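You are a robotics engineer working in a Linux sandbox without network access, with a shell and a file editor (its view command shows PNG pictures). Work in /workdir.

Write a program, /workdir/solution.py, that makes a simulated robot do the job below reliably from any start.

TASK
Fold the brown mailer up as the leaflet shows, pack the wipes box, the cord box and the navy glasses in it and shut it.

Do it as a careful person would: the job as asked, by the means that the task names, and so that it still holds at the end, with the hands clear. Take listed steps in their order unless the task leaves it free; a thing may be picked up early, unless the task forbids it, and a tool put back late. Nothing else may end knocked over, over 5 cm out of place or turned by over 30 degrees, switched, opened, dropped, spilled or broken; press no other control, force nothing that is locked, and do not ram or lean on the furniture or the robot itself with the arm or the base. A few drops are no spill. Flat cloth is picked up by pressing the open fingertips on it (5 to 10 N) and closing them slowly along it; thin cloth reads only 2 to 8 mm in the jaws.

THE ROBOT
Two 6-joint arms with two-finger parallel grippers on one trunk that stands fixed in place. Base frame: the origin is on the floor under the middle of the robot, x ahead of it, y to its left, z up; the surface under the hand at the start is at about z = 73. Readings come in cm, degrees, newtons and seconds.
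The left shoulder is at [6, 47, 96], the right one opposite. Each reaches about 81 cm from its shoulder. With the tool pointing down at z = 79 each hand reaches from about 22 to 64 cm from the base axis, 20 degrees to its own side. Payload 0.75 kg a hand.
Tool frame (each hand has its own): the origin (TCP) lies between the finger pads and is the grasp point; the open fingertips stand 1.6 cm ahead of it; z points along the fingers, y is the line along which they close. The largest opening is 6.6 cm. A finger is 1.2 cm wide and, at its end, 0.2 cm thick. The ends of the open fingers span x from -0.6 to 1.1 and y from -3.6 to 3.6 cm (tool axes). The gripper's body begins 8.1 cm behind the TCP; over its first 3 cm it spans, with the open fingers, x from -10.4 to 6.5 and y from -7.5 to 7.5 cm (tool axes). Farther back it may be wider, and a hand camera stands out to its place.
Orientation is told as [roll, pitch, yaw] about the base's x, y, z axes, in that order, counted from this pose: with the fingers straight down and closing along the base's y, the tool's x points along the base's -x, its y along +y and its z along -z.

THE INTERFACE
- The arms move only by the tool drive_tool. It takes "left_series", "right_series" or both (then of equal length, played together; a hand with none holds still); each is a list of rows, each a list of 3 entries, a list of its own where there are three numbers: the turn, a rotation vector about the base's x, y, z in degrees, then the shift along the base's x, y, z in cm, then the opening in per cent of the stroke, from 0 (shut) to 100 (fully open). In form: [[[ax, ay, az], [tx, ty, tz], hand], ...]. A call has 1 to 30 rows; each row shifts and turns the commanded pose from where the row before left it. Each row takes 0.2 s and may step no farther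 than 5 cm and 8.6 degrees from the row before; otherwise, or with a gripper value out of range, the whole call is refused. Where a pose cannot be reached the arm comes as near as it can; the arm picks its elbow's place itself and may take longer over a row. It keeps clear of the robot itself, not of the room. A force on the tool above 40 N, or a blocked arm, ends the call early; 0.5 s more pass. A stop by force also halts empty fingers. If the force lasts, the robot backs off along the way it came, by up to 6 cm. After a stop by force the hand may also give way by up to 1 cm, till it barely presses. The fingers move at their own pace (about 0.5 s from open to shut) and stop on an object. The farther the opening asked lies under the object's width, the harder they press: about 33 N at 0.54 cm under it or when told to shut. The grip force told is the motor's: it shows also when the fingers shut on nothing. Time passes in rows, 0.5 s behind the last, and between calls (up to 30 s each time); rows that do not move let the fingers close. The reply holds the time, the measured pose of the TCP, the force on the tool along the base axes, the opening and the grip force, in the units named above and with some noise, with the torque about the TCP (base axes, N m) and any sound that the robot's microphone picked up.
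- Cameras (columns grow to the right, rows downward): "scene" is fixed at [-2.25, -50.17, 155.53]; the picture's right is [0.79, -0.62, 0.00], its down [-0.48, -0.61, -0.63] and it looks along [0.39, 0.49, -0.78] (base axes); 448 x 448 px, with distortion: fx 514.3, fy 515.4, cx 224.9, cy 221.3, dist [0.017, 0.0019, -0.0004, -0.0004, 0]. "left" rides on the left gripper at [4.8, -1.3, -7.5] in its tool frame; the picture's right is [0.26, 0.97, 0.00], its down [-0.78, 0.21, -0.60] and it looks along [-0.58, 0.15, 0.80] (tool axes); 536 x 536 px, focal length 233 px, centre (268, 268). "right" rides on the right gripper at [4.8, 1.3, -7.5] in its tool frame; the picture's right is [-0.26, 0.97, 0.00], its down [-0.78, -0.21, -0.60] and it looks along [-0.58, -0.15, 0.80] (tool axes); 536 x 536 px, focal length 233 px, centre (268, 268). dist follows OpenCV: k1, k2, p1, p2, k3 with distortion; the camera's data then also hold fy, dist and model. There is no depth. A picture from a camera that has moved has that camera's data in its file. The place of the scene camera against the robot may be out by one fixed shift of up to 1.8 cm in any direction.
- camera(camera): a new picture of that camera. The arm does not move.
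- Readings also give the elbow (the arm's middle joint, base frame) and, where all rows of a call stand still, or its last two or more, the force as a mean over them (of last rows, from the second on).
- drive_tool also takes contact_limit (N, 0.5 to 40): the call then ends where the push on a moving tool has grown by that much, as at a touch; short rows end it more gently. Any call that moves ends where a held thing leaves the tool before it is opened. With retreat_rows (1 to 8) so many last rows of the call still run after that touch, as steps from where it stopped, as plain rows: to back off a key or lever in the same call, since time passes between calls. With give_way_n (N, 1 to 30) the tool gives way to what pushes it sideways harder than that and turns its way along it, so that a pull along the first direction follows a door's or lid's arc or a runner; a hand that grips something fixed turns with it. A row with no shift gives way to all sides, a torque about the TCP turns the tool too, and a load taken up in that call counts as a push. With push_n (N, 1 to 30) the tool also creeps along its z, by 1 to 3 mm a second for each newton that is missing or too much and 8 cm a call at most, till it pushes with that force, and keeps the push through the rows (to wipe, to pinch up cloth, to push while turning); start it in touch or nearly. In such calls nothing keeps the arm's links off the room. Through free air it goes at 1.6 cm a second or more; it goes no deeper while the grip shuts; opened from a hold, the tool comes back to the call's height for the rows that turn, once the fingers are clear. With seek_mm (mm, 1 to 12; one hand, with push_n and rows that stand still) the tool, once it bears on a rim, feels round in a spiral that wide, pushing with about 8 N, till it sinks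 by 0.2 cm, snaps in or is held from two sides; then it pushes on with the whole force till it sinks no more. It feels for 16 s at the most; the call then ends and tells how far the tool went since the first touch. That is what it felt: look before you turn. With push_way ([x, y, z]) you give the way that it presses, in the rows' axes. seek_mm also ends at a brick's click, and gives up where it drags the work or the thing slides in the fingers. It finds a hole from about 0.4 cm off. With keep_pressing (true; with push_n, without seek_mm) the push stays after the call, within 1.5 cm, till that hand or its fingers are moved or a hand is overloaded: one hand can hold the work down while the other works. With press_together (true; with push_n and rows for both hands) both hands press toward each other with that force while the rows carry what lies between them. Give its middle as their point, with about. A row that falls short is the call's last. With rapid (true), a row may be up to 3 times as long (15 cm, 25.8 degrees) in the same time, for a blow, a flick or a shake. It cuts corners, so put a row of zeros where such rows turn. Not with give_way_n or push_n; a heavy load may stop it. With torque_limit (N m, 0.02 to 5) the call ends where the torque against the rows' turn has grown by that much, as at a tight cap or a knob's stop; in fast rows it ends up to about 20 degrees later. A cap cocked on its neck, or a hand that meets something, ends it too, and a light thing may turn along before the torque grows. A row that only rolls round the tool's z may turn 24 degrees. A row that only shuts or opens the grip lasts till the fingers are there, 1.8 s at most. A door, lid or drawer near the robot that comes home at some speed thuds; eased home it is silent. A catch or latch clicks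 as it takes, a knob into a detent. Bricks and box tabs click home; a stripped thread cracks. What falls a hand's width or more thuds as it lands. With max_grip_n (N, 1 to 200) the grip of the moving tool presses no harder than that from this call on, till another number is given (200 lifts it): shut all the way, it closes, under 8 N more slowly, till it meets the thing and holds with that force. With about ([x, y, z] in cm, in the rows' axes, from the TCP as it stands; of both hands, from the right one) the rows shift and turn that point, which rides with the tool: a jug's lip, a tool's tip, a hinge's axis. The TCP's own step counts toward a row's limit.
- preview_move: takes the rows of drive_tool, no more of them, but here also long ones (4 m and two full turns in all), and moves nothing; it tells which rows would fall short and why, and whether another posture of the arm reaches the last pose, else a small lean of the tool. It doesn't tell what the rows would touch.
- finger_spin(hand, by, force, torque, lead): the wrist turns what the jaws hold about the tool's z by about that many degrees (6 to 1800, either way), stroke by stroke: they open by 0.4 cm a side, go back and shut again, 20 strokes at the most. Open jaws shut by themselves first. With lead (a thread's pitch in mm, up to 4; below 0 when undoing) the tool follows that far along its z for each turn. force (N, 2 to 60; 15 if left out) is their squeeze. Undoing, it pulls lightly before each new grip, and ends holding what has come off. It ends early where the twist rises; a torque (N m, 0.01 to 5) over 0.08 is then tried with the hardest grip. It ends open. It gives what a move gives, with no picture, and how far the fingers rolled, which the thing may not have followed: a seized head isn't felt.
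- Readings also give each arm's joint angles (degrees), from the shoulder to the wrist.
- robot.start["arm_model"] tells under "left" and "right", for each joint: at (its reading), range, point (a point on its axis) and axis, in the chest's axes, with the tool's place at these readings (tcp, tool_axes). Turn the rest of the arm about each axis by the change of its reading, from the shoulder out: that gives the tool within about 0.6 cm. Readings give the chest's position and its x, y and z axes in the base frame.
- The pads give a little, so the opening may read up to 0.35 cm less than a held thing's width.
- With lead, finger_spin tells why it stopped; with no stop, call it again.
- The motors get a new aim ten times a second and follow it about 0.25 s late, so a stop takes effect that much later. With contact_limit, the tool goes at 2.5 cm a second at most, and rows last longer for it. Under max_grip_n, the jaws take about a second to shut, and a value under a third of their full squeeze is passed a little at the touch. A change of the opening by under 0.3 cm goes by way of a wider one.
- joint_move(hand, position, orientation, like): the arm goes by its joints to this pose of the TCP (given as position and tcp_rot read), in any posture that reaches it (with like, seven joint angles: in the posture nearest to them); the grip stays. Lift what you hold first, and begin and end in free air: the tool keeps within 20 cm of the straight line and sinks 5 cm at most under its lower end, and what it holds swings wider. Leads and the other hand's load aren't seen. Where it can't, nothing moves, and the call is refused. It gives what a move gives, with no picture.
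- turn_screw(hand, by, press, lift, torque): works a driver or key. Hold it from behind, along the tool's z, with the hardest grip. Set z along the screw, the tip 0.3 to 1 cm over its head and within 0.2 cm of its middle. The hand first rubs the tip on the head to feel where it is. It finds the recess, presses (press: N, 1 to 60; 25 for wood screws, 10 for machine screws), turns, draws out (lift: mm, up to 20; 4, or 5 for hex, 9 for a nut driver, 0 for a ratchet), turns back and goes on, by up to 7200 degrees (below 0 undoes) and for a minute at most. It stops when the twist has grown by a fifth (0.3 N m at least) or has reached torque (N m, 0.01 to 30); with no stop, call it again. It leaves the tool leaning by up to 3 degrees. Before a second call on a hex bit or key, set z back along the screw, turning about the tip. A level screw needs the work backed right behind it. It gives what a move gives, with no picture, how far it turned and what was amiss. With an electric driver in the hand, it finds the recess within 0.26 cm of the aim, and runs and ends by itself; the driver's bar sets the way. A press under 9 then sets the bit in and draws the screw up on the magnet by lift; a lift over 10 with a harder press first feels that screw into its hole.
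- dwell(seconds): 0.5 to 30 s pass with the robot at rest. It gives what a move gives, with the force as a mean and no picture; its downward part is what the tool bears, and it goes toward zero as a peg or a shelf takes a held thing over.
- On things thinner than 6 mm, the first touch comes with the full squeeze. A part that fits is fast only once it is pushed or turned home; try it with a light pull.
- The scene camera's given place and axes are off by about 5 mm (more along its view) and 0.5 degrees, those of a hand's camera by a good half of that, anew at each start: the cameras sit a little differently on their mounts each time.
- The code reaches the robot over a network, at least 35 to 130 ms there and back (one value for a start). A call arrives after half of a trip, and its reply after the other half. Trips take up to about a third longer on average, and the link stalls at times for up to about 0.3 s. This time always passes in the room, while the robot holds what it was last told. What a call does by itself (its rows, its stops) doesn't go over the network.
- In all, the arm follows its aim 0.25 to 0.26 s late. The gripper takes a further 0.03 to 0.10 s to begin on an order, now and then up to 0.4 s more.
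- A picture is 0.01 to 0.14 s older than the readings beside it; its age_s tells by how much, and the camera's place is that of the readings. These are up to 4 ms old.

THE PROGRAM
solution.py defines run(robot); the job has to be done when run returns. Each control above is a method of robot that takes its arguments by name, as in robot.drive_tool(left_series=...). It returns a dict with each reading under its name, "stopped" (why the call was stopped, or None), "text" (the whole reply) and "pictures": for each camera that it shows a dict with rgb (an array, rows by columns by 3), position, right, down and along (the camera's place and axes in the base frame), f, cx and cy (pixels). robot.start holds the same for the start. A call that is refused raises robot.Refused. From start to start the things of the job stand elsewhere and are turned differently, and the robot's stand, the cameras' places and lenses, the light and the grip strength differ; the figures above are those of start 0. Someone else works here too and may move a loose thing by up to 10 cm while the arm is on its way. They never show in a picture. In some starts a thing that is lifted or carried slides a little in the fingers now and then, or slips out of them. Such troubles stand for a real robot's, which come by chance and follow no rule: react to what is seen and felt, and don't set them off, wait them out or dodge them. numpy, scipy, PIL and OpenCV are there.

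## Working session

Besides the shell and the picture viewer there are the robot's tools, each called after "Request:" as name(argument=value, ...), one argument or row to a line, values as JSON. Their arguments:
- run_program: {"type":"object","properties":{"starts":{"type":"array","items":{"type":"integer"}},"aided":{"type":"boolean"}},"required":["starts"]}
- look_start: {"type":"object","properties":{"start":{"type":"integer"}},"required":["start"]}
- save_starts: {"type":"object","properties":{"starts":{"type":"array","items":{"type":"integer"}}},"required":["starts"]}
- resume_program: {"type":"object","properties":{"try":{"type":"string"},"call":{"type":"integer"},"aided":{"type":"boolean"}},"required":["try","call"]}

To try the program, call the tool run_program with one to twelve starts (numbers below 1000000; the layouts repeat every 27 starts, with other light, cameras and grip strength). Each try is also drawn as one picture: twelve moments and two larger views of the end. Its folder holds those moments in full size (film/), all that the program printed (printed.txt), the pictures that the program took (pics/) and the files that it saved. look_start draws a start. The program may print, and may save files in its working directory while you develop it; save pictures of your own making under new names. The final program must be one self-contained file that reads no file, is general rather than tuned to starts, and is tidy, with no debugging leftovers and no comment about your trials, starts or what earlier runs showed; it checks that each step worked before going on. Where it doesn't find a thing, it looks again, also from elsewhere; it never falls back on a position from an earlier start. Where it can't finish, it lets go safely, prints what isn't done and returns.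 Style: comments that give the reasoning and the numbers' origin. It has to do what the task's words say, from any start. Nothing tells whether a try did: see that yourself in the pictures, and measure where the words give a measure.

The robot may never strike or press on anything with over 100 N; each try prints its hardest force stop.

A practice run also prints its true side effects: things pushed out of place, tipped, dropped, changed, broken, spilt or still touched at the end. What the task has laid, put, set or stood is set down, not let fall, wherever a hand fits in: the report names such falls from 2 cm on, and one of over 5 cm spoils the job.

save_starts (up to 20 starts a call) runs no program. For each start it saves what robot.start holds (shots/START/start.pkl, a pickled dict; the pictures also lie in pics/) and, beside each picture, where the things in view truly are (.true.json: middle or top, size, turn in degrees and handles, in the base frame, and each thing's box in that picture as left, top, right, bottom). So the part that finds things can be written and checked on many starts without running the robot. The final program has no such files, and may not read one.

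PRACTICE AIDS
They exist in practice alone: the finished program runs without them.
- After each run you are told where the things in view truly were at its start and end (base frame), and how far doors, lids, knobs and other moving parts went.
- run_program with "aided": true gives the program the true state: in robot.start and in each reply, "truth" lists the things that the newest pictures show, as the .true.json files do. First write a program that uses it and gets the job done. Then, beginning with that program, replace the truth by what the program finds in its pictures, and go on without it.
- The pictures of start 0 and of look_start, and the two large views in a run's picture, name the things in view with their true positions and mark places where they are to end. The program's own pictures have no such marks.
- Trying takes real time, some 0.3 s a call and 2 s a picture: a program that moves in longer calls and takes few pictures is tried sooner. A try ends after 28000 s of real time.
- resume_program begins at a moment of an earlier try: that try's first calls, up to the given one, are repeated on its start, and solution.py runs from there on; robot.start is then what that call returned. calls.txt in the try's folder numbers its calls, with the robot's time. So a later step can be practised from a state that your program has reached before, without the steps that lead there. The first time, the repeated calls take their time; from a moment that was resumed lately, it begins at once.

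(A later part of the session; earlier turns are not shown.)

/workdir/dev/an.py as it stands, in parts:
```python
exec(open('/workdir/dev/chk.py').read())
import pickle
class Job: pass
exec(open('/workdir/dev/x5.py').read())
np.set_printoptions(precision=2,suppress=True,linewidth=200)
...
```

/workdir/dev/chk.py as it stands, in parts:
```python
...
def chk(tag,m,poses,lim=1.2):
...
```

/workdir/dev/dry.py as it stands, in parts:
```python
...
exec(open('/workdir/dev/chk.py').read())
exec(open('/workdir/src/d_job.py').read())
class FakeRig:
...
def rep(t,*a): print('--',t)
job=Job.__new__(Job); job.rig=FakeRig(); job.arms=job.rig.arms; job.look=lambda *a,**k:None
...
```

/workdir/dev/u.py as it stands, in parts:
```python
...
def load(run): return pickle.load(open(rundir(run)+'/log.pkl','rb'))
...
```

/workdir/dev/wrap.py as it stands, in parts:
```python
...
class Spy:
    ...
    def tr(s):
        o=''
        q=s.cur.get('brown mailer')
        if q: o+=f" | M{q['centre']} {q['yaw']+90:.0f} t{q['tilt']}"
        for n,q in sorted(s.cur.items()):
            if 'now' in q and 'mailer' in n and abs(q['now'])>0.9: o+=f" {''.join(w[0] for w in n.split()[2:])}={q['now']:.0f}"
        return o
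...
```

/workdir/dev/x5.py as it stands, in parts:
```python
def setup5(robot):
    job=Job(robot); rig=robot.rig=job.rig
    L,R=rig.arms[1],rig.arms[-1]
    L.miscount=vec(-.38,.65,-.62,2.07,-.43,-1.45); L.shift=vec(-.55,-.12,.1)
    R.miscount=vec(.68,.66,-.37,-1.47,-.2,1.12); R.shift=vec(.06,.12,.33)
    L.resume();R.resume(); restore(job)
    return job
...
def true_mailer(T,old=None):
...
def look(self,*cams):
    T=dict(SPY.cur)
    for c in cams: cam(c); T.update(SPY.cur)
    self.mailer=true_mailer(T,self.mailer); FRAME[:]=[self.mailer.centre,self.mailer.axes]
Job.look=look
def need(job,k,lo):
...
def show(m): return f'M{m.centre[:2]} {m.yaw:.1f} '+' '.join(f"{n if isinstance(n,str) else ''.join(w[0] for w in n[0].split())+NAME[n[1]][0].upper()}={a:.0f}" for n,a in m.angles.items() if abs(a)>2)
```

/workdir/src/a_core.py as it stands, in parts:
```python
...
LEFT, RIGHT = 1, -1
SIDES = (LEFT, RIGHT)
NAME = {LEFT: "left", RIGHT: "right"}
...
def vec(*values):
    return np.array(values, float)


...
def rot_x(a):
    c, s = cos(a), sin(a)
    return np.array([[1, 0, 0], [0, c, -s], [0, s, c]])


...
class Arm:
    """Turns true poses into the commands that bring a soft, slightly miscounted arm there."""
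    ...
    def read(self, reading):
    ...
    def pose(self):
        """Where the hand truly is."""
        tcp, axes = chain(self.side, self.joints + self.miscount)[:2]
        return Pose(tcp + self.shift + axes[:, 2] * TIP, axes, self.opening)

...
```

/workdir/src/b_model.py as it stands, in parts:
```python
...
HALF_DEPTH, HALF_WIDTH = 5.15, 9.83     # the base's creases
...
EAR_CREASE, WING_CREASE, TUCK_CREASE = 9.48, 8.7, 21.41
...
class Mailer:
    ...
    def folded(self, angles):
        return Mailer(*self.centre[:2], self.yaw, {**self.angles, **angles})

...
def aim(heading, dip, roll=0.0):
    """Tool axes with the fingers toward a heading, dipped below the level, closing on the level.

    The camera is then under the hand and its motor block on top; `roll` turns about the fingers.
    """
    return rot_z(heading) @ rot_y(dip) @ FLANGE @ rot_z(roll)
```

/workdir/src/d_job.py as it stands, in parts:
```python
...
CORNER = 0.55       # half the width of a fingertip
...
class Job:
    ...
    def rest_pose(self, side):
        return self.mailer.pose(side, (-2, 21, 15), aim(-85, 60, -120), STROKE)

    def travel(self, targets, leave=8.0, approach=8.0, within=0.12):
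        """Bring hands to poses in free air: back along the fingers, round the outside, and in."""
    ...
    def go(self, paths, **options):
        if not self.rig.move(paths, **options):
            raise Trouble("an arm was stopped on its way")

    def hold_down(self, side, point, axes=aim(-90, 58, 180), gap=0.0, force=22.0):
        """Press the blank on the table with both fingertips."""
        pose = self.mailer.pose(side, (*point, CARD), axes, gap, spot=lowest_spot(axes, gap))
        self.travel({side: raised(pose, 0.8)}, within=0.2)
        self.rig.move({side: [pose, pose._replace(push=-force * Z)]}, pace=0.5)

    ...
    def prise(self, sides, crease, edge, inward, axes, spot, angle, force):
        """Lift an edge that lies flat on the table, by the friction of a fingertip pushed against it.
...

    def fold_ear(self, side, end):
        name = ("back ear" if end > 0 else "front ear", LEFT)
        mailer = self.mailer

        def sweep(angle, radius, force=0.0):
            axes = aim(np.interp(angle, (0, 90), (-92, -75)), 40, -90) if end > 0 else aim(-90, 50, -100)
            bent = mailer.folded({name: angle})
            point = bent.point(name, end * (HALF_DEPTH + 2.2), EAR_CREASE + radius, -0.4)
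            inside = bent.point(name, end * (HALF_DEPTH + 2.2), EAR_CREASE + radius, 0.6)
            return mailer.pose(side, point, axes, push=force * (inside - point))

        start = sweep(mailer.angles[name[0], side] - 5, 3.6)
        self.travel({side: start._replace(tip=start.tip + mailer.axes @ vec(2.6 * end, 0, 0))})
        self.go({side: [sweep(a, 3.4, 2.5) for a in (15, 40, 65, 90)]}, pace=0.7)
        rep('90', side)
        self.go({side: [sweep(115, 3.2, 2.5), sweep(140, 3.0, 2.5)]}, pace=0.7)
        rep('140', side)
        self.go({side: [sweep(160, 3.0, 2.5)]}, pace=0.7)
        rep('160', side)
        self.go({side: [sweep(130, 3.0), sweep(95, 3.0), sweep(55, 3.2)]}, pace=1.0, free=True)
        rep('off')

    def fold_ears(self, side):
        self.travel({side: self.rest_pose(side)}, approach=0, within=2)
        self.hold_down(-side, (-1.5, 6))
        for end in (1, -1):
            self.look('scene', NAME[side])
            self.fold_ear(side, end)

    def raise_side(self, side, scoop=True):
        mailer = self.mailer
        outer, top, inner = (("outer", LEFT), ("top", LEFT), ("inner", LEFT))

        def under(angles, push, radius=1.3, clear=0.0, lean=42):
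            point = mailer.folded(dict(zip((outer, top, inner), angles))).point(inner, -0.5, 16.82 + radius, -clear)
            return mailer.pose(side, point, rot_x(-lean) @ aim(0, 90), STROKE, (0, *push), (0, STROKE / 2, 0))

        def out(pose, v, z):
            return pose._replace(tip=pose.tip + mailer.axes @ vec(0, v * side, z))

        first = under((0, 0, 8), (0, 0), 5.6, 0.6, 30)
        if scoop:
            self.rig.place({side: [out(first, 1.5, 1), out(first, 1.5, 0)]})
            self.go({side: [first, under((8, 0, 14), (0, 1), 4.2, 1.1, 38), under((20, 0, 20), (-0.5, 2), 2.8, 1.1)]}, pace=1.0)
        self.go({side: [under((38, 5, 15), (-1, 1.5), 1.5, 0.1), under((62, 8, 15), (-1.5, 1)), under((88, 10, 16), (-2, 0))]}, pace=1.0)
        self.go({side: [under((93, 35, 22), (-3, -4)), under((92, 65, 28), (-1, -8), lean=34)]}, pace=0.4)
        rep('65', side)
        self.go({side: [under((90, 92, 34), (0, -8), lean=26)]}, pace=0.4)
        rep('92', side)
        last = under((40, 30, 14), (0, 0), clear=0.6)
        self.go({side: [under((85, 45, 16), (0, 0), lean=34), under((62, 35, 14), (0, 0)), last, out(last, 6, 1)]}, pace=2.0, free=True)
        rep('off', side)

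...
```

```bash
cd /workdir
python3 - <<'E'
s=open('src/d_job.py').read()
i=s.index('    def fold_ear('); j=s.index('    def raise_side(')
s=s[:i]+'''    def fold_ear(self, side, end):
        name = ("back ear" if end > 0 else "front ear", LEFT)
        mailer = self.mailer

        def sweep(angle, radius, force=0.0):
            axes = (aim(np.interp(angle, (-30, 0, 90), (-100, -92, -75)), 40, -90) if end > 0 else
                    aim(np.interp(angle, (-30, 20), (-80, -90)), 50, -100))
            bent = mailer.folded({name: angle})
            point = bent.point(name, end * (HALF_DEPTH + 2.2), EAR_CREASE + radius, -0.4)
            inside = bent.point(name, end * (HALF_DEPTH + 2.2), EAR_CREASE + radius, 0.6)
            return mailer.pose(side, point, axes, push=force * (inside - point))

        angle = mailer.angles[name[0], side]
        start = sweep(angle - 5, 3.8)
        self.travel({side: start._replace(tip=start.tip + mailer.axes @ vec(1.8 * end, 0, 0))}, within=0.3)
        self.go({side: [sweep(a, 3.5, 2.5) for a in np.linspace(angle + 15, 90, 6)]}, pace=0.7)
        rep('90', side)
        self.go({side: [sweep(115, 3.2, 2.5), sweep(140, 3.0, 2.5), sweep(160, 3.0, 2.5)]}, pace=0.7)
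        rep('160', side)
        self.go({side: [sweep(130, 3.0), sweep(95, 3.0), sweep(55, 3.2)]}, pace=1.0, free=True)
        rep('off')

    def hold_base(self, side):
        self.hold_down(side, (-0.3, 3.2), rot_x(-22) @ aim(0, 78, 180))

    def fold_ears(self, side):
        self.travel({side: self.rest_pose(side)}, approach=0, within=2)
        self.hold_base(-side)
        for end in (1, -1):
            self.look('scene', NAME[side])
            self.fold_ear(side, end)

'''+s[j:]
open('src/d_job.py','w').write(s)
E
cat > dev/e24.py <<'E'
def main(robot):
    self=job=setup5(robot); job.look()
    self.travel({s:self.rest_pose(s) for s in SIDES},approach=0,within=2); job.look('left','right')
    job.fold_ears(-1); job.fold_ears(1)
    self.travel({1:self.rest_pose(1)},approach=0,within=2); job.look('left','right','scene'); rep(show(job.mailer))
E
./mk e24 41 85; python3 dev/dry.py "start(Mailer(37,1,5,{'back':89,'front':80,'lid':-16,**EARS(-33)})); job.fold_ears(-1)" | cut -c1-220 | grep -v "^[^=]*$"
```

```text
[-0. 3.3 1.2]: [l q[-54 38 99 -2 18 121] cam/lid=1.1 cam/wing=1.1] [r q[ 28 9 117 39 45 32]] hands 18.5 rail/tip
[-0. 3.3 0.4]: [l q[-54 40 99 -2 17 121] cam/lid=0.9 cam/wing=0.9] [r q[ 28 9 117 39 45 32]] hands 18.7 rail/tip
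[-0. 3.3 0.4]: [l q[-54 40 99 -2 17 121] cam/lid=0.9 cam/wing=0.9] [r q[ 28 9 117 39 45 32]] hands 18.7 rail/tip
[ -0.2 -21.1 15. ]: [l q[-54 40 99 -2 17 121] cam/lid=0.9 cam/wing=0.9] [r q[ 28 9 117 39 45 32]] hands 18.7 rail/tip
[ -0.2 -25.1 21.9]: [l q[-54 40 99 -2 17 121] cam/lid=0.9 cam/wing=0.9] [r q[ 21 0 115 33 58 35]] hands 24.8 rail/tip
[ -0.1 -22.1 13. ]: [l q[-54 40 99 -2 17 121] cam/lid=0.9 cam/wing=0.9] [r q[ 20 16 117 51 53 -7]] hands 20.3 rail/tip
[ 12.4 -17.2 7.4]: [l q[-54 40 99 -2 17 121] cam/lid=0.9 cam/wing=0.9] [r q[ 17 47 80 57 66 -29]] hands 20.8 rail/tip
[ 10.8 -11.2 2.3]: [l q[-54 40 99 -2 17 121] cam/lid=0.9 cam/wing=0.9] [r q[ 24 54 77 62 59 -29] rail/wing=1.1] hands 16.3 rail/rail
[ 7.9 -12. 2.3]: [l q[-54 40 99 -2 17 121] cam/lid=0.9 cam/wing=0.9] [r q[ 25 49 89 68 54 -35] fin+1/back ear=-0.1 rail/wing=1.1] hands 15.8 rail/rail
[ 6.6 -12.5 2.3]: [l q[-54 40 99 -2 17 121] cam/lid=0.9 cam/wing=0.9] [r q[ 26 45 97 75 48 -39]] hands 15.7 rail/rail
[ 5.3 -12.5 2.4]: [l q[-54 40 99 -2 17 121] cam/lid=0.9 cam/wing=0.9] [r q[ 27 43 103 82 44 -43]] hands 15.3 rail/rail
[ 4.1 -12. 2.4]: [l q[-54 40 99 -2 17 121] cam/lid=0.9 cam/wing=0.9] [r q[ 29 41 108 90 41 -47]] hands 14.4 rail/rail
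[ 3.1 -11.1 2.4]: [l q[-54 40 99 -2 17 121] cam/lid=0.9 cam/wing=0.9] [r q[ 32 39 111 99 38 -51]] hands 13.1 rail/rail
[ 2.6 -9.8 2.4]: [l q[-54 40 99 -2 17 121] cam/lid=0.9 cam/wing=0.9] [r q[ 35 39 113 108 34 -54]] hands 11.6 rail/rail
[ 2.8 -8.4 2.4]: [l q[-54 40 99 -2 17 121] cam/lid=0.9 cam/wing=0.9] [r q[ 37 40 110 107 33 -52]] hands 10.3 rail/rail
[ 3.5 -7.3 2.4]: [l q[-54 40 99 -2 17 121] cam/lid=0.9 cam/wing=0.9] [r q[ 38 41 107 106 32 -48]] hands 9.2 rail/rail
[ 4.2 -6.5 2.4]: [l q[-54 40 99 -2 17 121] cam/lid=0.9 cam/wing=0.9] [r q[ 38 42 105 103 32 -46] block/wing=1.0 rail/wing=1.2] hands 8.6 rail/rail
[ 3.2 -7.7 2.4]: [l q[-54 40 99 -2 17 121] cam/lid=0.9 cam/wing=0.9] [r q[ 37 40 108 106 33 -50]] hands 9.7 rail/rail
[ 3. -9.5 2.4]: [l q[-54 40 99 -2 17 121] cam/lid=0.9 cam/wing=0.9] [r q[ 35 39 112 107 34 -52]] hands 11.4 rail/rail
[ 3.9 -11.5 2.4]: [l q[-54 40 99 -2 17 121] cam/lid=0.9 cam/wing=0.9] [r q[ 31 40 109 93 40 -48]] hands 13.8 rail/rail
[ 3.9 -11.5 2.4]: [l q[-54 40 99 -2 17 121] cam/lid=0.9 cam/wing=0.9] [r q[ 31 40 109 93 40 -48]] hands 13.8 rail/rail
[ 3.5 -17.6 7.5]: [l q[-54 40 99 -2 17 121] cam/lid=0.9 cam/wing=0.9] [r q[ 23 29 117 84 44 -44]] hands 18.1 rail/tip
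[ -2.9 -17.8 7.7]: [l q[-54 40 99 -2 17 121] cam/lid=0.9 cam/wing=0.9] [r q[ 29 20 130 89 36 -41]] hands 17.1 rail/tip
[ -9.4 -18.1 8. ]: [l q[-54 40 99 -2 17 121] cam/lid=0.9 cam/wing=0.9] [r q[ 38 12 140 95 28 -34]] hands 18.0 rail/tip
[ -9. -13. 1.8]: [l q[-54 40 99 -2 17 121] cam/lid=0.9 cam/wing=0.9] [r q[ 46 28 132 117 27 -52]] hands 13.3 rail/rail
[ -6. -13.2 2. ]: [l q[-54 40 99 -2 17 121] cam/lid=0.9 cam/wing=0.9] [r q[ 41 30 126 102 29 -42] fin+1/front ear=-0.7 fin-1/front ear=0.1] hands 13.0 rail/rail
[ -4.7 -13.5 2.3]: [l q[-54 40 99 -2 17 121] cam/lid=0.9 cam/wing=0.9] [r q[ 38 31 123 90 31 -37]] hands 13.2 rail/rail
[ -3.4 -13.2 2.5]: [l q[-54 40 99 -2 17 121] cam/lid=0.9 cam/wing=0.9] [r q[ 36 32 119 81 34 -32]] hands 13.1 rail/rail
[ -2.3 -12.5 2.7]: [l q[-54 40 99 -2 17 121] cam/lid=0.9 cam/wing=0.9] [r q[ 36 33 116 78 34 -28]] hands 12.5 rail/rail
[ -1.5 -11.5 2.8]: [l q[-54 40 99 -2 17 121] cam/lid=0.9 cam/wing=0.9] [r q[ 37 34 113 76 34 -24]] hands 11.6 rail/rail
[ -1.2 -10.2 2.9]: [l q[-54 40 99 -2 17 121] cam/lid=0.9 cam/wing=0.9] [r q[ 38 35 110 74 34 -21]] hands 10.4 rail/rail
[-1.7 -8.8 2.9]: [l q[-54 40 99 -2 17 121] cam/lid=0.9 cam/wing=0.9] [r q[ 40 36 109 75 33 -20] block/wing=1.1] hands 9.1 rail/rail
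[-2.5 -7.8 2.7]: [l q[-54 40 99 -2 17 121] cam/lid=0.9 cam/wing=0.9] [r q[ 42 36 109 76 32 -20] block/wing=0.1] hands 8.0 rail/rail
[-3.4 -7.2 2.6]: [l q[-54 40 99 -2 17 121] cam/lid=0.9 cam/wing=0.9] [r q[ 43 36 109 78 31 -20] fin-1/front=0.0 fin-1/front ear=0.0 block/wing=-0.5] hands 7.4 rail/rail
[-2.2 -8.2 2.8]: [l q[-54 40 99 -2 17 121] cam/lid=0.9 cam/wing=0.9] [r q[ 41 36 109 76 33 -20] block/wing=0.5] hands 8.5 rail/rail
[ -1.7 -10. 2.8]: [l q[-54 40 99 -2 17 121] cam/lid=0.9 cam/wing=0.9] [r q[ 38 35 111 76 34 -22]] hands 10.2 rail/rail
[ -2.2 -12. 2.7]: [l q[-54 40 99 -2 17 121] cam/lid=0.9 cam/wing=0.9] [r q[ 36 33 115 78 34 -27]] hands 12.0 rail/rail
```

```bash
cd /workdir && sed -i 's/(-80, -90)), 50, -100))/(-80, -90)), 48, -128))/' src/d_job.py && cat > d <<'E'
#!/bin/bash
# dry run, only the tight places
python3 dev/dry.py "$1" | python3 -c "
import sys,re
last=None
for l in sys.stdin:
    if l.startswith('--') or 'Error' in l or 'File' in l: print(l.strip()); continue
    bad=[m[0] for m in re.finditer(r'[\w+-]+/[a-z ]+=(-?[\d.]+)',l) if float(m[1])<(${2:-0.5} if not m[0].startswith('fin') else -0.2)]+re.findall(r'. q\[[^]]*\]!!',l)+[m[0] for m in re.finditer(r'hands ([\d.]+) \S+',l) if float(m[1])<2]
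    if bad and bad!=last: print(l.split(':')[0],*bad)
    last=bad
"
E
chmod +x d; ./mk e24 41 85; ./d "start(Mailer(37,1,5,{'back':89,'front':80,'lid':-16,**EARS(-33)})); job.fold_ears(-1)"
```

```text
-- 90
-- 160
-- off
[ -6. -13.2 2. ] fin-1/front ear=-0.3
-- 90
[-3.4 -7.2 2.6] fin-1/front=-0.8 fin-1/front ear=-0.9
-- 160
-- off
```

Request:
resume_program(
  try="041_start5",
  call=85,
  aided=true,
)

```text
start 5: the program ran to its end; ended at 238 s after 18 calls; force stops 0; side effects: order box is still touched; picture: runs/042_start5/film.png
truly, at the start (base frame, cm): brown mailer middle [33.8, 1.3, 73.1], turned -87.0 degrees; wipes box middle [56.7, -19.9, 73.8], turned 136.0 degrees; brown mailer inside top [34.2, 1.4, 73.3], turned -87.0 degrees; cord box middle [57.9, 21.3, 73.8], turned 0.0 degrees; navy glasses middle [33.9, -26.8, 74.3], turned -11.0 degrees; brown mailer left outer wall middle [33.1, 14.3, 73.1], turned to -0.0 degrees (shut 90.0, open 0.0); brown mailer left back ear middle [41.3, 13.5, 73.1], turned to 0.0 degrees (shut 90.0, open 0.0); brown mailer left wall top middle [32.9, 17.8, 73.1], turned to -0.0 degrees (shut 90.0, open 0.0); brown mailer back wall middle [42.1, 1.8, 73.1], turned to -0.0 degrees (shut 90.0, open 0.0); brown mailer left front ear middle [25.0, 12.6, 73.1], turned to -0.0 degrees (shut 90.0, open 0.0); brown mailer front wall middle [25.5, 0.9, 73.1], turned to -0.0 degrees (shut 90.0, open 0.0); navy glasses right temple middle [33.5, -25.9, 73.8], turned to 87.6 degrees (shut 88.0, open 0.0); brown mailer left inner wall middle [32.7, 21.2, 73.1], turned to -0.0 degrees (shut 90.0, open 0.0); navy glasses left temple middle [34.5, -26.0, 73.2], turned to 85.0 degrees (shut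 85.0, open 0.0); brown mailer left lid wing middle [49.6, 13.2, 73.1], turned to 0.0 degrees (shut 90.0, open 0.0); orange sunglasses middle [39.6, -44.9, 73.9], turned -87.0 degrees
truly, at the end (base frame, cm): brown mailer middle [36.9, 1.1, 73.1], turned -85.0 degrees; wipes box middle [56.7, -19.9, 73.8], turned 136.0 degrees; brown mailer inside top [37.3, 1.1, 73.3], turned -85.0 degrees; cord box middle [57.9, 21.3, 73.8], turned 0.0 degrees; navy glasses middle [33.9, -26.8, 74.3], turned -11.0 degrees; brown mailer right outer wall middle [37.9, -11.9, 73.2], turned to 0.2 degrees (shut 90.0, open 0.0); brown mailer right wall top middle [38.2, -15.4, 73.2], turned to -0.9 degrees (shut 90.0, open 0.0); brown mailer back wall middle [42.3, 1.5, 76.3], turned to 84.3 degrees (shut 90.0, open 0.0); brown mailer front wall middle [31.2, 0.6, 76.2], turned to 80.3 degrees (shut 90.0, open 0.0); brown mailer right inner wall middle [38.5, -18.7, 73.2], turned to 0.8 degrees (shut 90.0, open 0.0); brown mailer right front ear middle [30.8, -10.7, 75.9], turned to -37.9 degrees (shut 90.0, open 0.0); brown mailer left outer wall middle [35.8, 14.0, 73.2], turned to 0.1 degrees (shut 90.0, open 0.0); brown mailer right lid wing middle [45.3, -9.3, 84.1], turned to -0.0 degrees (shut 90.0, open 0.0); brown mailer left back ear middle [42.4, 13.0, 76.0], turned to -27.8 degrees (shut 90.0, open 0.0); brown mailer left front ear middle [28.9, 11.7, 75.9], turned to -38.5 degrees (shut 90.0, open 0.0); brown mailer left wall top middle [35.6, 17.5, 73.2], turned to 0.2 degrees (shut 90.0, open 0.0)
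truly, parts that move: brown mailer left outer wall turns from 90 (shut) to 0 (open) degrees: -0 at the start, -0 to 0.2 on the way, 0.1 at the end; brown mailer left back ear turns from 90 (shut) to 0 (open) degrees: 0 at the start, -54.7 to 0 on the way, -27.8 at the end; brown mailer left wall top turns from 90 (shut) to 0 (open) degrees: -0 at the start, -0 to 0.3 on the way, 0.2 at the end; brown mailer back wall turns from 90 (shut) to 0 (open) degrees: -0 at the start, -0 to 156.4 on the way, 84.3 at the end; brown mailer left front ear turns from 90 (shut) to 0 (open) degrees: -0 at the start, -39.1 to -0 on the way, -38.5 at the end; brown mailer front wall turns from 90 (shut) to 0 (open) degrees: -0 at the start, -0 to 91.9 on the way, 80.3 at the end; navy glasses right temple turns from 88 (shut) to 0 (open) degrees: 87.6 at the start, 87.6 to 87.6 on the way, 87.6 at the end; brown mailer left inner wall turns from 90 (shut) to 0 (open) degrees: -0 at the start, -0 to 0.1 on the way, 0 at the end
101 90: r p[ 0.13 -8.63 2.17] e[-1.57 1.4 -0.25] F[ 2. 1. -2.] g0.0 | M[36.9, 1.1, 73.1] 5 t0 bw=84 fw=80 lbe=-28 lfe=-38 rbe=-28 rfe=-38
102 160: r p[ 2.99 -5.92 2.36] e[-0.66 0.93 -0.02] F[-2. -1. 1.] g0.0 | M[36.9, 1.1, 73.1] 5 t0 bw=84 fw=80 lbe=-28 lfe=-38 l=-16 rbe=-28 rfe=-38
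103 ABORT an arm was stopped on its way: l p[0.15 3.36 0.19] e[-0.1 0.12 -0.21] F[-2. -1. 20.] g0.0 r p[ 1.92 -10.81 2.21] e[-0.97 0.96 -0.19] F[-2. -1. 1.] g0.0 | M[36.9, 1.1, 73.1] 5 t0 bw=84 fw=80 lbe=-28 lfe=-38 rbe=-28 rfe=-38
```

```bash
cd /workdir && cat dev/an.py; cat > dev/tr.py <<'E'
# tr.py RUN side a b : tip, error, force per call in mailer axes
exec(open('/workdir/dev/chk.py').read()); import pickle
np.set_printoptions(precision=2)
exec(open('/workdir/dev/x5.py').read().replace('Job.look=look',''))
r=(sys.argv[1]+'_*').split('_'); L=pickle.load(open(glob.glob('runs/%03d_start%s/log.pkl'%(int(r[0]),r[1]))[0],'rb'))
side=int(sys.argv[2]); a=Arm(side,L[0]); a.miscount,a.shift={1:(vec(-.38,.65,-.62,2.07,-.43,-1.45),vec(-.55,-.12,.1)),-1:(vec(.68,.66,-.37,-1.47,-.2,1.12),vec(.06,.12,.33))}[side]
m=None
for d in L:
    T={q['name']:q for q in d.get('truth') or []}
    if m or 'brown mailer' in T: m=true_mailer(T,m)
    if int(sys.argv[3])<=d['n']<=int(sys.argv[4]) and d['kind']!='camera' and 'goal' in d:
        a.read(d); p=a.pose(); print(d['n'],(p.tip-m.centre)@m.axes,(p.tip-d['goal'][side][0])@m.axes,(a.force@m.axes).round(),a.opening,show(m))
E
python3 dev/tr.py 42 -1 86 103
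```

```text
exec(open('/workdir/dev/chk.py').read())
import pickle
class Job: pass
exec(open('/workdir/dev/x5.py').read())
np.set_printoptions(precision=2,suppress=True,linewidth=200)
def replay(run):
    log=pickle.load(open(glob.glob('/workdir/runs/%03d_*/log.pkl'%run)[0],'rb'))
    arms={s:Arm(s,log[0]) for s in SIDES}; L,R=arms[1],arms[-1]
    L.miscount=vec(-.38,.65,-.62,2.07,-.43,-1.45); L.shift=vec(-.55,-.12,.1)
    R.miscount=vec(.68,.66,-.37,-1.47,-.2,1.12); R.shift=vec(.06,.12,.33)
    m=None
    for r in log:
        T={q['name']:q for q in r.get('truth') or []}
        m=true_mailer(T,m)
        if r['kind']!='camera':
            for a in arms.values(): a.read(r)
        yield r,T,m,arms
86 [ -2.01 -21.36  14.32] [-0.    0.01  0.03] [ 2. -0. -1.] 5.4 M[36.9  1.1] 4.8 back=89 lid=-16 beL=-28 feL=-38 feR=-38
87 [ -1.99 -21.    15.1 ] [0.02 0.01 0.1 ] [ 2. -1. -1.] 6.4 M[36.9  1.1] 4.8 back=89 lid=-16 beL=-28 feL=-38 feR=-38
90 [ -2.02 -21.02  14.83] [-0.03 -0.02 -0.17] [1. 1. 0.] 6.4 M[36.87  1.1 ] 4.8 back=89 lid=-16 beL=-28 feL=-38 feR=-38
91 [ -2.19 -21.06  14.69] [-0.12 -0.03 -0.14] [1. 0. 0.] 6.4 M[36.93  1.1 ] 4.8 back=89 lid=-16 beL=-28 feL=-38 feR=-38
92 [ -2.19 -21.07  14.65] [-0.15 -0.04 -0.18] [ 0. -1.  2.] 6.4 M[36.89  1.1 ] 4.8 front=80 back=89 lid=-16 beL=-28 feL=-38 feR=-38
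93 [ -2.2  -21.07  14.64] [-0.16 -0.04 -0.19] [0. 0. 1.] 6.4 M[36.89  1.1 ] 4.8 front=80 back=89 lid=-16 beL=-28 feL=-38 feR=-38
94 [ -2.21 -21.05  14.62] [-0.17 -0.02 -0.21] [-1.  0.  0.] 6.4 M[36.89  1.1 ] 4.8 front=80 back=89 lid=-16 beL=-28 feL=-38 feR=-38
95 [ -2.22 -21.04  14.61] [-0.18 -0.02 -0.22] [ 1. -0.  1.] 6.4 M[36.89  1.1 ] 4.8 front=80 back=89 lid=-16 beL=-28 feL=-38 feR=-38
98 [  8.38 -13.59   2.68] [ 0.4  -0.4   0.35] [-1. -2.  1.] 0.0 M[36.88  1.1 ] 4.8 front=80 back=85 lid=-16 beL=-28 feL=-38 beR=-32 feR=-38
99 [  8.42 -13.49   2.37] [ 0.43 -0.3   0.04] [ 1. -3.  2.] 0.0 M[36.88  1.1 ] 4.8 front=80 back=84 lid=-16 beL=-28 feL=-38 beR=-35 feR=-38
100 [  8.15 -13.46   2.23] [ 0.17 -0.28 -0.1 ] [-0. -4.  2.] 0.0 M[36.88  1.1 ] 4.8 front=80 back=85 lid=-16 beL=-28 feL=-38 beR=-36 feR=-38
101 [ 0.15 -8.63  2.17] [-1.57  1.39 -0.25] [ 2.  1. -2.] 0.0 M[36.88  1.1 ] 4.8 front=80 back=84 lid=-16 beL=-28 feL=-38 beR=-28 feR=-38
102 [ 3.   -5.92  2.36] [-0.67  0.93 -0.02] [-2. -1.  1.] 0.0 M[36.88  1.1 ] 4.8 front=80 back=84 lid=-16 beL=-28 feL=-38 beR=-28 feR=-38
103 [  1.94 -10.81   2.21] [-0.97  0.95 -0.19] [-2. -1.  1.] 0.0 M[36.88  1.1 ] 4.8 front=80 back=84 lid=-16 beL=-28 feL=-38 beR=-28 feR=-38
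```

```bash
cd /workdir && sed -i "s/    job.fold_ears(-1); job.fold_ears(1)/    job.mailer.angles['back ear',-1]=-28; job.fold_ears(-1); job.fold_ears(1)/" dev/e24.py && ./mk e24 41 85
```

```text
(no output)
```

Request:
resume_program(
  try="041_start5",
  call=85,
  aided=true,
)

```text
start 5: the program ran to its end; ended at 288 s after 37 calls; force stops 0; side effects: order box is still touched; picture: runs/043_start5/film.png
truly, at the start (base frame, cm): brown mailer middle [33.8, 1.3, 73.1], turned -87.0 degrees; wipes box middle [56.7, -19.9, 73.8], turned 136.0 degrees; brown mailer inside top [34.2, 1.4, 73.3], turned -87.0 degrees; cord box middle [57.9, 21.3, 73.8], turned 0.0 degrees; navy glasses middle [33.9, -26.8, 74.3], turned -11.0 degrees; brown mailer left outer wall middle [33.1, 14.3, 73.1], turned to -0.0 degrees (shut 90.0, open 0.0); brown mailer left back ear middle [41.3, 13.5, 73.1], turned to 0.0 degrees (shut 90.0, open 0.0); brown mailer left wall top middle [32.9, 17.8, 73.1], turned to -0.0 degrees (shut 90.0, open 0.0); brown mailer back wall middle [42.1, 1.8, 73.1], turned to -0.0 degrees (shut 90.0, open 0.0); brown mailer left front ear middle [25.0, 12.6, 73.1], turned to -0.0 degrees (shut 90.0, open 0.0); brown mailer front wall middle [25.5, 0.9, 73.1], turned to -0.0 degrees (shut 90.0, open 0.0); navy glasses right temple middle [33.5, -25.9, 73.8], turned to 87.6 degrees (shut 88.0, open 0.0); brown mailer left inner wall middle [32.7, 21.2, 73.1], turned to -0.0 degrees (shut 90.0, open 0.0); navy glasses left temple middle [34.5, -26.0, 73.2], turned to 85.0 degrees (shut 85.0, open 0.0); brown mailer left lid wing middle [49.6, 13.2, 73.1], turned to 0.0 degrees (shut 90.0, open 0.0); orange sunglasses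 middle [39.6, -44.9, 73.9], turned -87.0 degrees
truly, at the end (base frame, cm): brown mailer middle [36.9, 1.0, 73.1], turned -85.0 degrees; wipes box middle [56.7, -19.9, 73.8], turned 136.0 degrees; brown mailer inside top [37.3, 1.1, 73.3], turned -85.0 degrees; cord box middle [57.9, 21.3, 73.8], turned 0.0 degrees; navy glasses middle [33.9, -26.8, 74.3], turned -11.0 degrees; brown mailer front wall middle [31.2, 0.6, 76.2], turned to 79.8 degrees (shut 90.0, open 0.0); brown mailer right front ear middle [34.2, -8.9, 76.5], turned to 83.9 degrees (shut 90.0, open 0.0); brown mailer back wall middle [43.1, 1.5, 76.1], turned to 69.6 degrees (shut 90.0, open 0.0); brown mailer right back ear middle [41.8, -8.6, 76.7], turned to 77.3 degrees (shut 90.0, open 0.0); brown mailer right outer wall middle [37.9, -11.9, 73.2], turned to 0.2 degrees (shut 90.0, open 0.0); brown mailer left front ear middle [28.9, 11.7, 75.9], turned to -38.4 degrees (shut 90.0, open 0.0); brown mailer right wall top middle [38.2, -15.4, 73.2], turned to -0.9 degrees (shut 90.0, open 0.0); brown mailer lid middle [47.1, 1.9, 83.1], turned to -15.8 degrees (shut 90.0, open 0.0); brown mailer left wall top middle [35.6, 17.5, 73.2], turned to 0.2 degrees (shut 90.0, open 0.0); brown mailer left inner wall middle [35.3, 20.8, 73.2], turned to 0.0 degrees (shut 90.0, open 0.0); brown mailer left back ear middle [40.2, 11.3, 76.7], turned to 77.8 degrees (shut 90.0, open 0.0)
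truly, parts that move: brown mailer left outer wall turns from 90 (shut) to 0 (open) degrees: -0 at the start, -0 to 0.1 on the way, 0.1 at the end; brown mailer left back ear turns from 90 (shut) to 0 (open) degrees: 0 at the start, -27.8 to 153.7 on the way, 77.8 at the end; brown mailer left wall top turns from 90 (shut) to 0 (open) degrees: -0 at the start, -0 to 0.2 on the way, 0.2 at the end; brown mailer back wall turns from 90 (shut) to 0 (open) degrees: -0 at the start, -0 to 89.4 on the way, 69.6 at the end; brown mailer left front ear turns from 90 (shut) to 0 (open) degrees: -0 at the start, -38.5 to -0 on the way, -38.4 at the end; brown mailer front wall turns from 90 (shut) to 0 (open) degrees: -0 at the start, -0 to 84.9 on the way, 79.8 at the end; navy glasses right temple turns from 88 (shut) to 0 (open) degrees: 87.6 at the start, 87.6 to 87.6 on the way, 87.6 at the end; brown mailer left inner wall turns from 90 (shut) to 0 (open) degrees: -0 at the start, -0 to -0 on the way, 0 at the end
99 90: r p[ 1.57 -9.95 2.38] e[-0.13 0.08 -0.04] F[ 3. 0. -2.] g0.0 | M[36.9, 1.1, 73.1] 5 t0 bw=89 fw=80 lbe=-28 lfe=-38 rbe=90 rfe=-38
100 160: r p[ 3.91 -6.8 2.6 ] e[0.26 0.05 0.22] F[-3. -2. 1.] g0.0 | M[36.9, 1.1, 73.1] 5 t0 bw=77 fw=80 lbe=-28 lfe=-38 l=-16 rbe=153 rfe=-38
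101 off: | M[36.9, 1.1, 73.1] 5 t0 bw=77 fw=80 lbe=-28 lfe=-38 rbe=77 rfe=-38
105 90: r p[-2.02 -9.84 2.93] e[0.05 0.19 0.02] F[-2. -2. -0.] g0.0 | M[36.9, 1.1, 73.1] 5 t0 bw=77 fw=85 lbe=-28 lfe=-38 rbe=77
106 160: r p[-3.63 -7.06 2.53] e[ 0.37 -0.21 -0.05] F[ 4. -1. 2.] g0.0 | M[36.9, 1.1, 73.1] 5 t0 bw=77 fw=80 lbe=-28 lfe=-38 l=-16 rbe=77
107 off: | M[36.9, 1.1, 73.1] 5 t0 bw=77 fw=80 lbe=-28 lfe=-38 l=-16 rbe=77
117 90: l p[ 2.17 10.05 3.1 ] e[-0.07 0.02 0.01] F[ 2. -1. -2.] g0.0 | M[36.9, 1.0, 73.1] 5 t0 bw=84 fw=80 lbe=88 lfe=-38 llw=1 l=-16 rbe=77
118 160: l p[4.39 6.95 2.68] e[0.24 0.1 0.03] F[-3. 2. 2.] g0.0 | M[36.9, 1.0, 73.1] 5 t0 bw=69 fw=80 lbe=154 lfe=-38 llw=1 l=-16 rbe=77
119 off: | M[36.9, 1.0, 73.1] 5 t0 bw=70 fw=80 lbe=78 lfe=-38 llw=1 rbe=77
  # 122 ["left hand out of reach, approached as far as the arm can: row 17 (row 17: the arm would meet the robot's body; short by 2.0 cm and 0.0 degrees)"]
122 ABORT an arm was stopped on its way: l p[-11.29 16.68 7.21] e[0. 0. 0.] F[-1. 2. 1.] g0.0 r p[ 0.19 -3.12 0.34] e[-0.04 0.02 -0.06] F[ 2. 1. 25.] g0.0 | M[36.9, 1.0, 73.1] 5 t0 bw=70 fw=80 lbe=78 lfe=-38 l=-16 rbe=77 rfe=84
```

```bash
cd /workdir && python3 - <<'E'
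s=open('src/d_job.py').read()
s=s.replace("aim(np.interp(angle, (-30, 20), (-80, -90)), 48, -128))","aim(-92, 48, -128))")
s=s.replace("mailer.axes @ vec(1.8 * end, 0, 0))}, within=0.3)","mailer.axes @ vec(1.8 * end, 0, 0))}, approach=6, within=0.3)")
j=s.index('    def raise_side(')
s=s[:j]+'''    def right_wall(self, side, end):
        name = "back" if end > 0 else "front"
        mailer = self.mailer

        def push(angle, force=0.0, clear=0.0):
            point = mailer.folded({name: angle}).point(name, end * (HALF_DEPTH + 3.6), EAR_CREASE, -0.9 - clear)
            return mailer.pose(side, point, aim(-90, 27), push=-end * force * X, spot=(0, 0, -1.5))

        self.travel({side: push(mailer.angles[name], clear=1.0)}, approach=5, within=0.3)
        self.go({side: [push(mailer.angles[name]), push(96, 3)]}, pace=0.5, rest=1)
        rep('pushed', side)
        self.go({side: [push(84, clear=0.8)]}, pace=0.8, free=True)
        rep('off')

'''+s[j:]
open('src/d_job.py','w').write(s)
E
cat > dev/e25.py <<'E'
def main(robot):
    self=job=setup5(robot); job.look(); side=1
    job.fold_ear(1,-1); job.look('left')
    job.right_wall(1,-1); job.right_wall(1,1)
    self.travel({1:self.rest_pose(1)},approach=0,within=2); job.look('left','right','scene'); rep(show(job.mailer))
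    job.prise([side],('inner',1),(-2.3,22.95),-Y,rot_x(-10)@aim(0,84),(CORNER,3.3,0),52,8)
    job.look('right')
    job.raise_side(side); job.look('right'); rep(show(job.mailer))
E
./mk e25 43 119; ./d "start(Mailer(37,1,5,{'back':70,'front':80,'lid':-16,**EARS(80),('front ear',1):-38})); job.hold_base(-1); job.fold_ear(1,-1); job.mailer.angles['front ear',1]=80; job.right_wall(1,-1); job.right_wall(1,1);job.mailer.angles.update(back=88,front=88); job.raise_side(1)"
```

```text
-- 90
[-4.6 6.5 2.6] fin+1/front=-0.7 fin+1/front ear=-0.9
-- 160
-- off
[-8.9 11.9 4.9] l q[ -36 34 139 -128 59 174]!!
[-7.5 7.5 2.8] fin+1/front=-0.4 fin+1/front ear=-0.3
[-6.5 7.6 3.2] fin-1/front=-0.3 fin+1/front ear=-1.3
-- pushed
-- off
[7.6 8.8 2.2] cam/table=0.2
[6.6 8.8 2.5] fin-1/back=-0.4 fin-1/back ear=-0.5
[5.1 8.6 3.2] fin+1/back=-0.3 fin+1/back ear=-1.0 fin-1/back ear=-1.9
-- pushed
[6.6 8.8 2.9] fin-1/back=-0.3 fin-1/back ear=-0.8
-- off
-- 65
[-0.9 5. 7.2] block/tuck=-0.3 hands 1.7 fin-1/rail
-- 92
-- off
```

```bash
cd /workdir && python3 - <<'E'
s=open('src/d_job.py').read()
s=s.replace("point, aim(-90, 27), push=-end * force * X","point, aim(-90, 31, -20), push=-end * force * X")
s=s.replace("""        self.go({side: [under((90, 92, 34), (0, -8), lean=26)]}, pace=0.4)
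        rep('92', side)
""","")
open('src/d_job.py','w').write(s)
E
./mk e25 43 119
```

```text
(no output)
```

Request:
resume_program(
  try="043_start5",
  call=119,
  aided=true,
)

```text
start 5: the program ran to its end; ended at 344 s after 30 calls; force stops 0; side effects: order box is still touched; picture: runs/044_start5/film.png
truly, at the start (base frame, cm): brown mailer middle [33.8, 1.3, 73.1], turned -87.0 degrees; wipes box middle [56.7, -19.9, 73.8], turned 136.0 degrees; brown mailer inside top [34.2, 1.4, 73.3], turned -87.0 degrees; cord box middle [57.9, 21.3, 73.8], turned 0.0 degrees; navy glasses middle [33.9, -26.8, 74.3], turned -11.0 degrees; brown mailer left outer wall middle [33.1, 14.3, 73.1], turned to -0.0 degrees (shut 90.0, open 0.0); brown mailer left back ear middle [41.3, 13.5, 73.1], turned to 0.0 degrees (shut 90.0, open 0.0); brown mailer left wall top middle [32.9, 17.8, 73.1], turned to -0.0 degrees (shut 90.0, open 0.0); brown mailer back wall middle [42.1, 1.8, 73.1], turned to -0.0 degrees (shut 90.0, open 0.0); brown mailer left front ear middle [25.0, 12.6, 73.1], turned to -0.0 degrees (shut 90.0, open 0.0); brown mailer front wall middle [25.5, 0.9, 73.1], turned to -0.0 degrees (shut 90.0, open 0.0); navy glasses right temple middle [33.5, -25.9, 73.8], turned to 87.6 degrees (shut 88.0, open 0.0); brown mailer left inner wall middle [32.7, 21.2, 73.1], turned to -0.0 degrees (shut 90.0, open 0.0); navy glasses left temple middle [34.5, -26.0, 73.2], turned to 85.0 degrees (shut 85.0, open 0.0); brown mailer left lid wing middle [49.6, 13.2, 73.1], turned to 0.0 degrees (shut 90.0, open 0.0); orange sunglasses middle [39.6, -44.9, 73.9], turned -87.0 degrees
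truly, at the end (base frame, cm): brown mailer middle [36.9, 1.0, 73.1], turned -86.0 degrees; wipes box middle [56.7, -19.9, 73.8], turned 136.0 degrees; brown mailer inside top [37.3, 1.0, 73.3], turned -86.0 degrees; cord box middle [57.9, 21.3, 73.8], turned 0.0 degrees; navy glasses middle [33.9, -26.8, 74.3], turned -11.0 degrees; brown mailer front wall middle [31.9, 0.6, 76.3], turned to 92.5 degrees (shut 90.0, open 0.0); brown mailer right front ear middle [34.9, -8.9, 76.1], turned to 83.9 degrees (shut 90.0, open 0.0); brown mailer back wall middle [42.5, 1.4, 76.3], turned to 80.3 degrees (shut 90.0, open 0.0); brown mailer right back ear middle [41.1, -8.7, 76.5], turned to 77.2 degrees (shut 90.0, open 0.0); brown mailer right outer wall middle [37.9, -12.0, 73.2], turned to 0.4 degrees (shut 90.0, open 0.0); brown mailer left inner wall middle [35.3, 20.8, 73.2], turned to -0.1 degrees (shut 90.0, open 0.0); brown mailer left wall top middle [35.6, 17.4, 73.2], turned to -0.1 degrees (shut 90.0, open 0.0); brown mailer left outer wall middle [35.9, 13.9, 73.2], turned to 0.1 degrees (shut 90.0, open 0.0); brown mailer left lid wing middle [44.3, 12.6, 83.9], turned to 1.2 degrees (shut 90.0, open 0.0); brown mailer lid middle [45.2, 1.6, 83.9], turned to -15.9 degrees (shut 90.0, open 0.0); brown mailer left back ear middle [39.6, 11.2, 76.5], turned to 77.7 degrees (shut 90.0, open 0.0)
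truly, parts that move: brown mailer left outer wall turns from 90 (shut) to 0 (open) degrees: -0 at the start, -0 to 0.2 on the way, 0.1 at the end; brown mailer left back ear turns from 90 (shut) to 0 (open) degrees: 0 at the start, -27.8 to 153.7 on the way, 77.7 at the end; brown mailer left wall top turns from 90 (shut) to 0 (open) degrees: -0 at the start, -0.1 to 0.2 on the way, -0.1 at the end; brown mailer back wall turns from 90 (shut) to 0 (open) degrees: -0 at the start, -0 to 92.7 on the way, 80.3 at the end; brown mailer left front ear turns from 90 (shut) to 0 (open) degrees: -0 at the start, -38.5 to 165.7 on the way, 84.3 at the end; brown mailer front wall turns from 90 (shut) to 0 (open) degrees: -0 at the start, -0 to 92.7 on the way, 92.5 at the end; navy glasses right temple turns from 88 (shut) to 0 (open) degrees: 87.6 at the start, 87.6 to 87.6 on the way, 87.6 at the end; brown mailer left inner wall turns from 90 (shut) to 0 (open) degrees: -0 at the start, -0.1 to -0 on the way, -0.1 at the end
121 90: l p[-2.02 9.97 2.91] e[ 0.08 -0.06 -0.02] F[-2. 3. 1.] g0.0 | M[36.9, 1.0, 73.1] 5 t0 bw=70 fw=89 lbe=78 lfe=92 rbe=77 rfe=84
122 160: l p[-4.23 6.74 2.48] e[-0.21 -0.11 -0.1 ] F[1. 1. 1.] g0.0 | M[36.9, 1.0, 73.1] 5 t0 bw=70 fw=74 lbe=78 lfe=166 rbe=77 rfe=84
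123 off: | M[36.9, 1.0, 73.1] 5 t0 bw=70 fw=74 lbe=78 lfe=84 rbe=77 rfe=84
127 pushed: l p[-6.05 8.24 2.71] e[-0.24 0.04 -0.36] F[-5. 1. -3.] g0.0 | M[36.9, 1.0, 73.1] 5 t0 bw=70 fw=93 lbe=78 lfe=84 rbe=77 rfe=84
128 off: | M[36.9, 1.0, 73.1] 5 t0 bw=70 fw=92 lbe=78 lfe=84 rbe=77 rfe=84
130 pushed: l p[5.86 8.5 2.56] e[ 0.04 0.3 -0.5 ] F[ 4. -1. -3.] g0.0 | M[36.9, 1.0, 73.1] 5 t0 bw=93 fw=92 lbe=78 lfe=84 llw=1 l=-16 rbe=77 rfe=84
131 off: | M[36.9, 1.0, 73.1] 4 t0 bw=81 fw=92 lbe=78 lfe=84 llw=3 l=-16 rbe=77 rfe=84
136 M[36.88 1. ] 4.0 front=92 back=80 lid=-16 beL=78 feL=84 beR=77 feR=84: | M[36.9, 1.0, 73.1] 4 t0 bw=80 fw=92 lbe=78 lfe=84 llw=1 l=-16 rbe=77 rfe=84
138 touch: l p[-1.92 20.53 0.55] e[-0.17 0.12 -0.18] F[ 2. -0. 12.] g6.55 | M[36.9, 1.0, 73.1] 4 t0 bw=80 fw=92 lbe=78 lfe=84 l=-16 rbe=77 rfe=84
139 up: l p[-2.2 16.46 3.88] e[-0.45 -1.12 -0.1 ] F[-1. 2. 1.] g6.58 | M[36.9, 1.0, 73.1] 5 t0 bw=80 fw=92 lbe=78 lfe=84 llw=1 rbe=77 rfe=84
140 off: | M[36.9, 1.0, 73.1] 5 t0 bw=80 fw=92 lbe=78 lfe=84 l=-16 rbe=77 rfe=84
147 65: l p[-0.9 5.24 7.6 ] e[-0.4 0.32 -0.99] F[-1. 3. 0.] g6.58 | M[36.9, 1.0, 73.1] 4 t0 bw=80 fw=92 lbe=78 lfe=84 llw=1 l=-16 rbe=77 rfe=84
148 off: l p[-0.45 19.2 9.37] e[0. 0. 0.] F[ 2. -0. -1.] g6.58 | M[36.9, 1.0, 73.1] 4 t0 bw=80 fw=92 lbe=78 llw=1 l=-16 rbe=77 rfe=84
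149 M[36.86 1. ] 4.3 front=92 back=80 lid=-16 beL=78 feL=84 beR=77 feR=84: | M[36.9, 1.0, 73.1] 4 t0 bw=80 fw=92 lbe=78 llw=1 l=-16 rbe=77 rfe=84
```

```bash
cd /workdir && grep -H -E "touch:| up:" runs/0{19,23,24,25,26,28,29,30,31,32}_start5/printed.txt | cut -c6-8,28-215
```

```text
019:6 touch: l p[18.27 8.58 0.61] e[ 0.08 0.06 -0.09] F[-4. 3. 10.] g6.55 | M[33.8, 1.3, 73.2] 3 t0
019:7 up: l p[14.97 8.51 5.29] e[-0.14 0.25 -0.47] F[9. 1. 1.] g6.6 | M[33.6, 1.2, 73.2] 4 t0 llw=7 l=38
023:132 touch: r p[ -1.77 -21.54 0.42] e[-0.02 0.13 0.02] F[ 0. -0. 8.] g3.95 | M[34.7, 0.1, 73.1] -5 t0 bw=67 fw=67 lbe=60 lfe=63 rfe=88
023:133 up: r p[ -1.86 -16.58 4.65] e[-0.1 0.39 -0.4 ] F[-0. -3. 2.] g4.03 | M[34.7, 0.1, 73.1] -5 t0 bw=67 fw=67 lbe=60 lfe=63 rbe=76 rfe=88 riw=69 rwt=10
029:131 touch: r p[ -1.87 -20.63 0.8 ] e[-0.11 -0.22 0.07] F[-2. -4. 17.] g6.6 | M[34.7, 0.0, 73.1] -5 t0 bw=67 fw=67 lbe=60 lfe=63 rfe=88
029:132 up: r p[ -1.74 -18.6 3.16] e[ 0.01 0.01 -0.09] F[ -1. -10. 4.] g6.6 | M[34.7, 0.1, 73.1] -5 t0 bw=67 fw=67 lbe=60 lfe=63 rfe=88 riw=16 rwt=14
030:132 touch: r p[ -1.72 -20.22 0.84] e[0.03 0.19 0.11] F[ 0. -2. 12.] g6.6 | M[34.7, 0.0, 73.1] -5 t0 bw=67 fw=67 lbe=60 lfe=63 rfe=88
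030:133 up: r p[ -1.69 -17.43 4.1 ] e[ 0.07 -0.07 -0.06] F[-1. -9. 6.] g6.6 | M[34.7, 0.1, 73.1] -5 t0 bw=67 fw=67 lbe=60 lfe=63 rbe=76 rfe=88 riw=38 rwt=12
031:132 touch: l p[-1.6 20.5 0.58] e[ 0.15 0.09 -0.15] F[-0. 2. 7.] g6.6 | M[34.7, 0.0, 73.1] -5 t0 bw=67 fw=67 lbe=60 lfe=63 rbe=76 rfe=88
031:133 up: l p[-1.78 17.51 3.9 ] e[-0.03 -0.06 -0.1 ] F[-3. 8. 4.] g6.6 | M[34.7, 0.0, 73.1] -5 t0 bw=67 fw=67 lbe=60 lfe=63 liw=32 lwt=18 rbe=76 rfe=88
```

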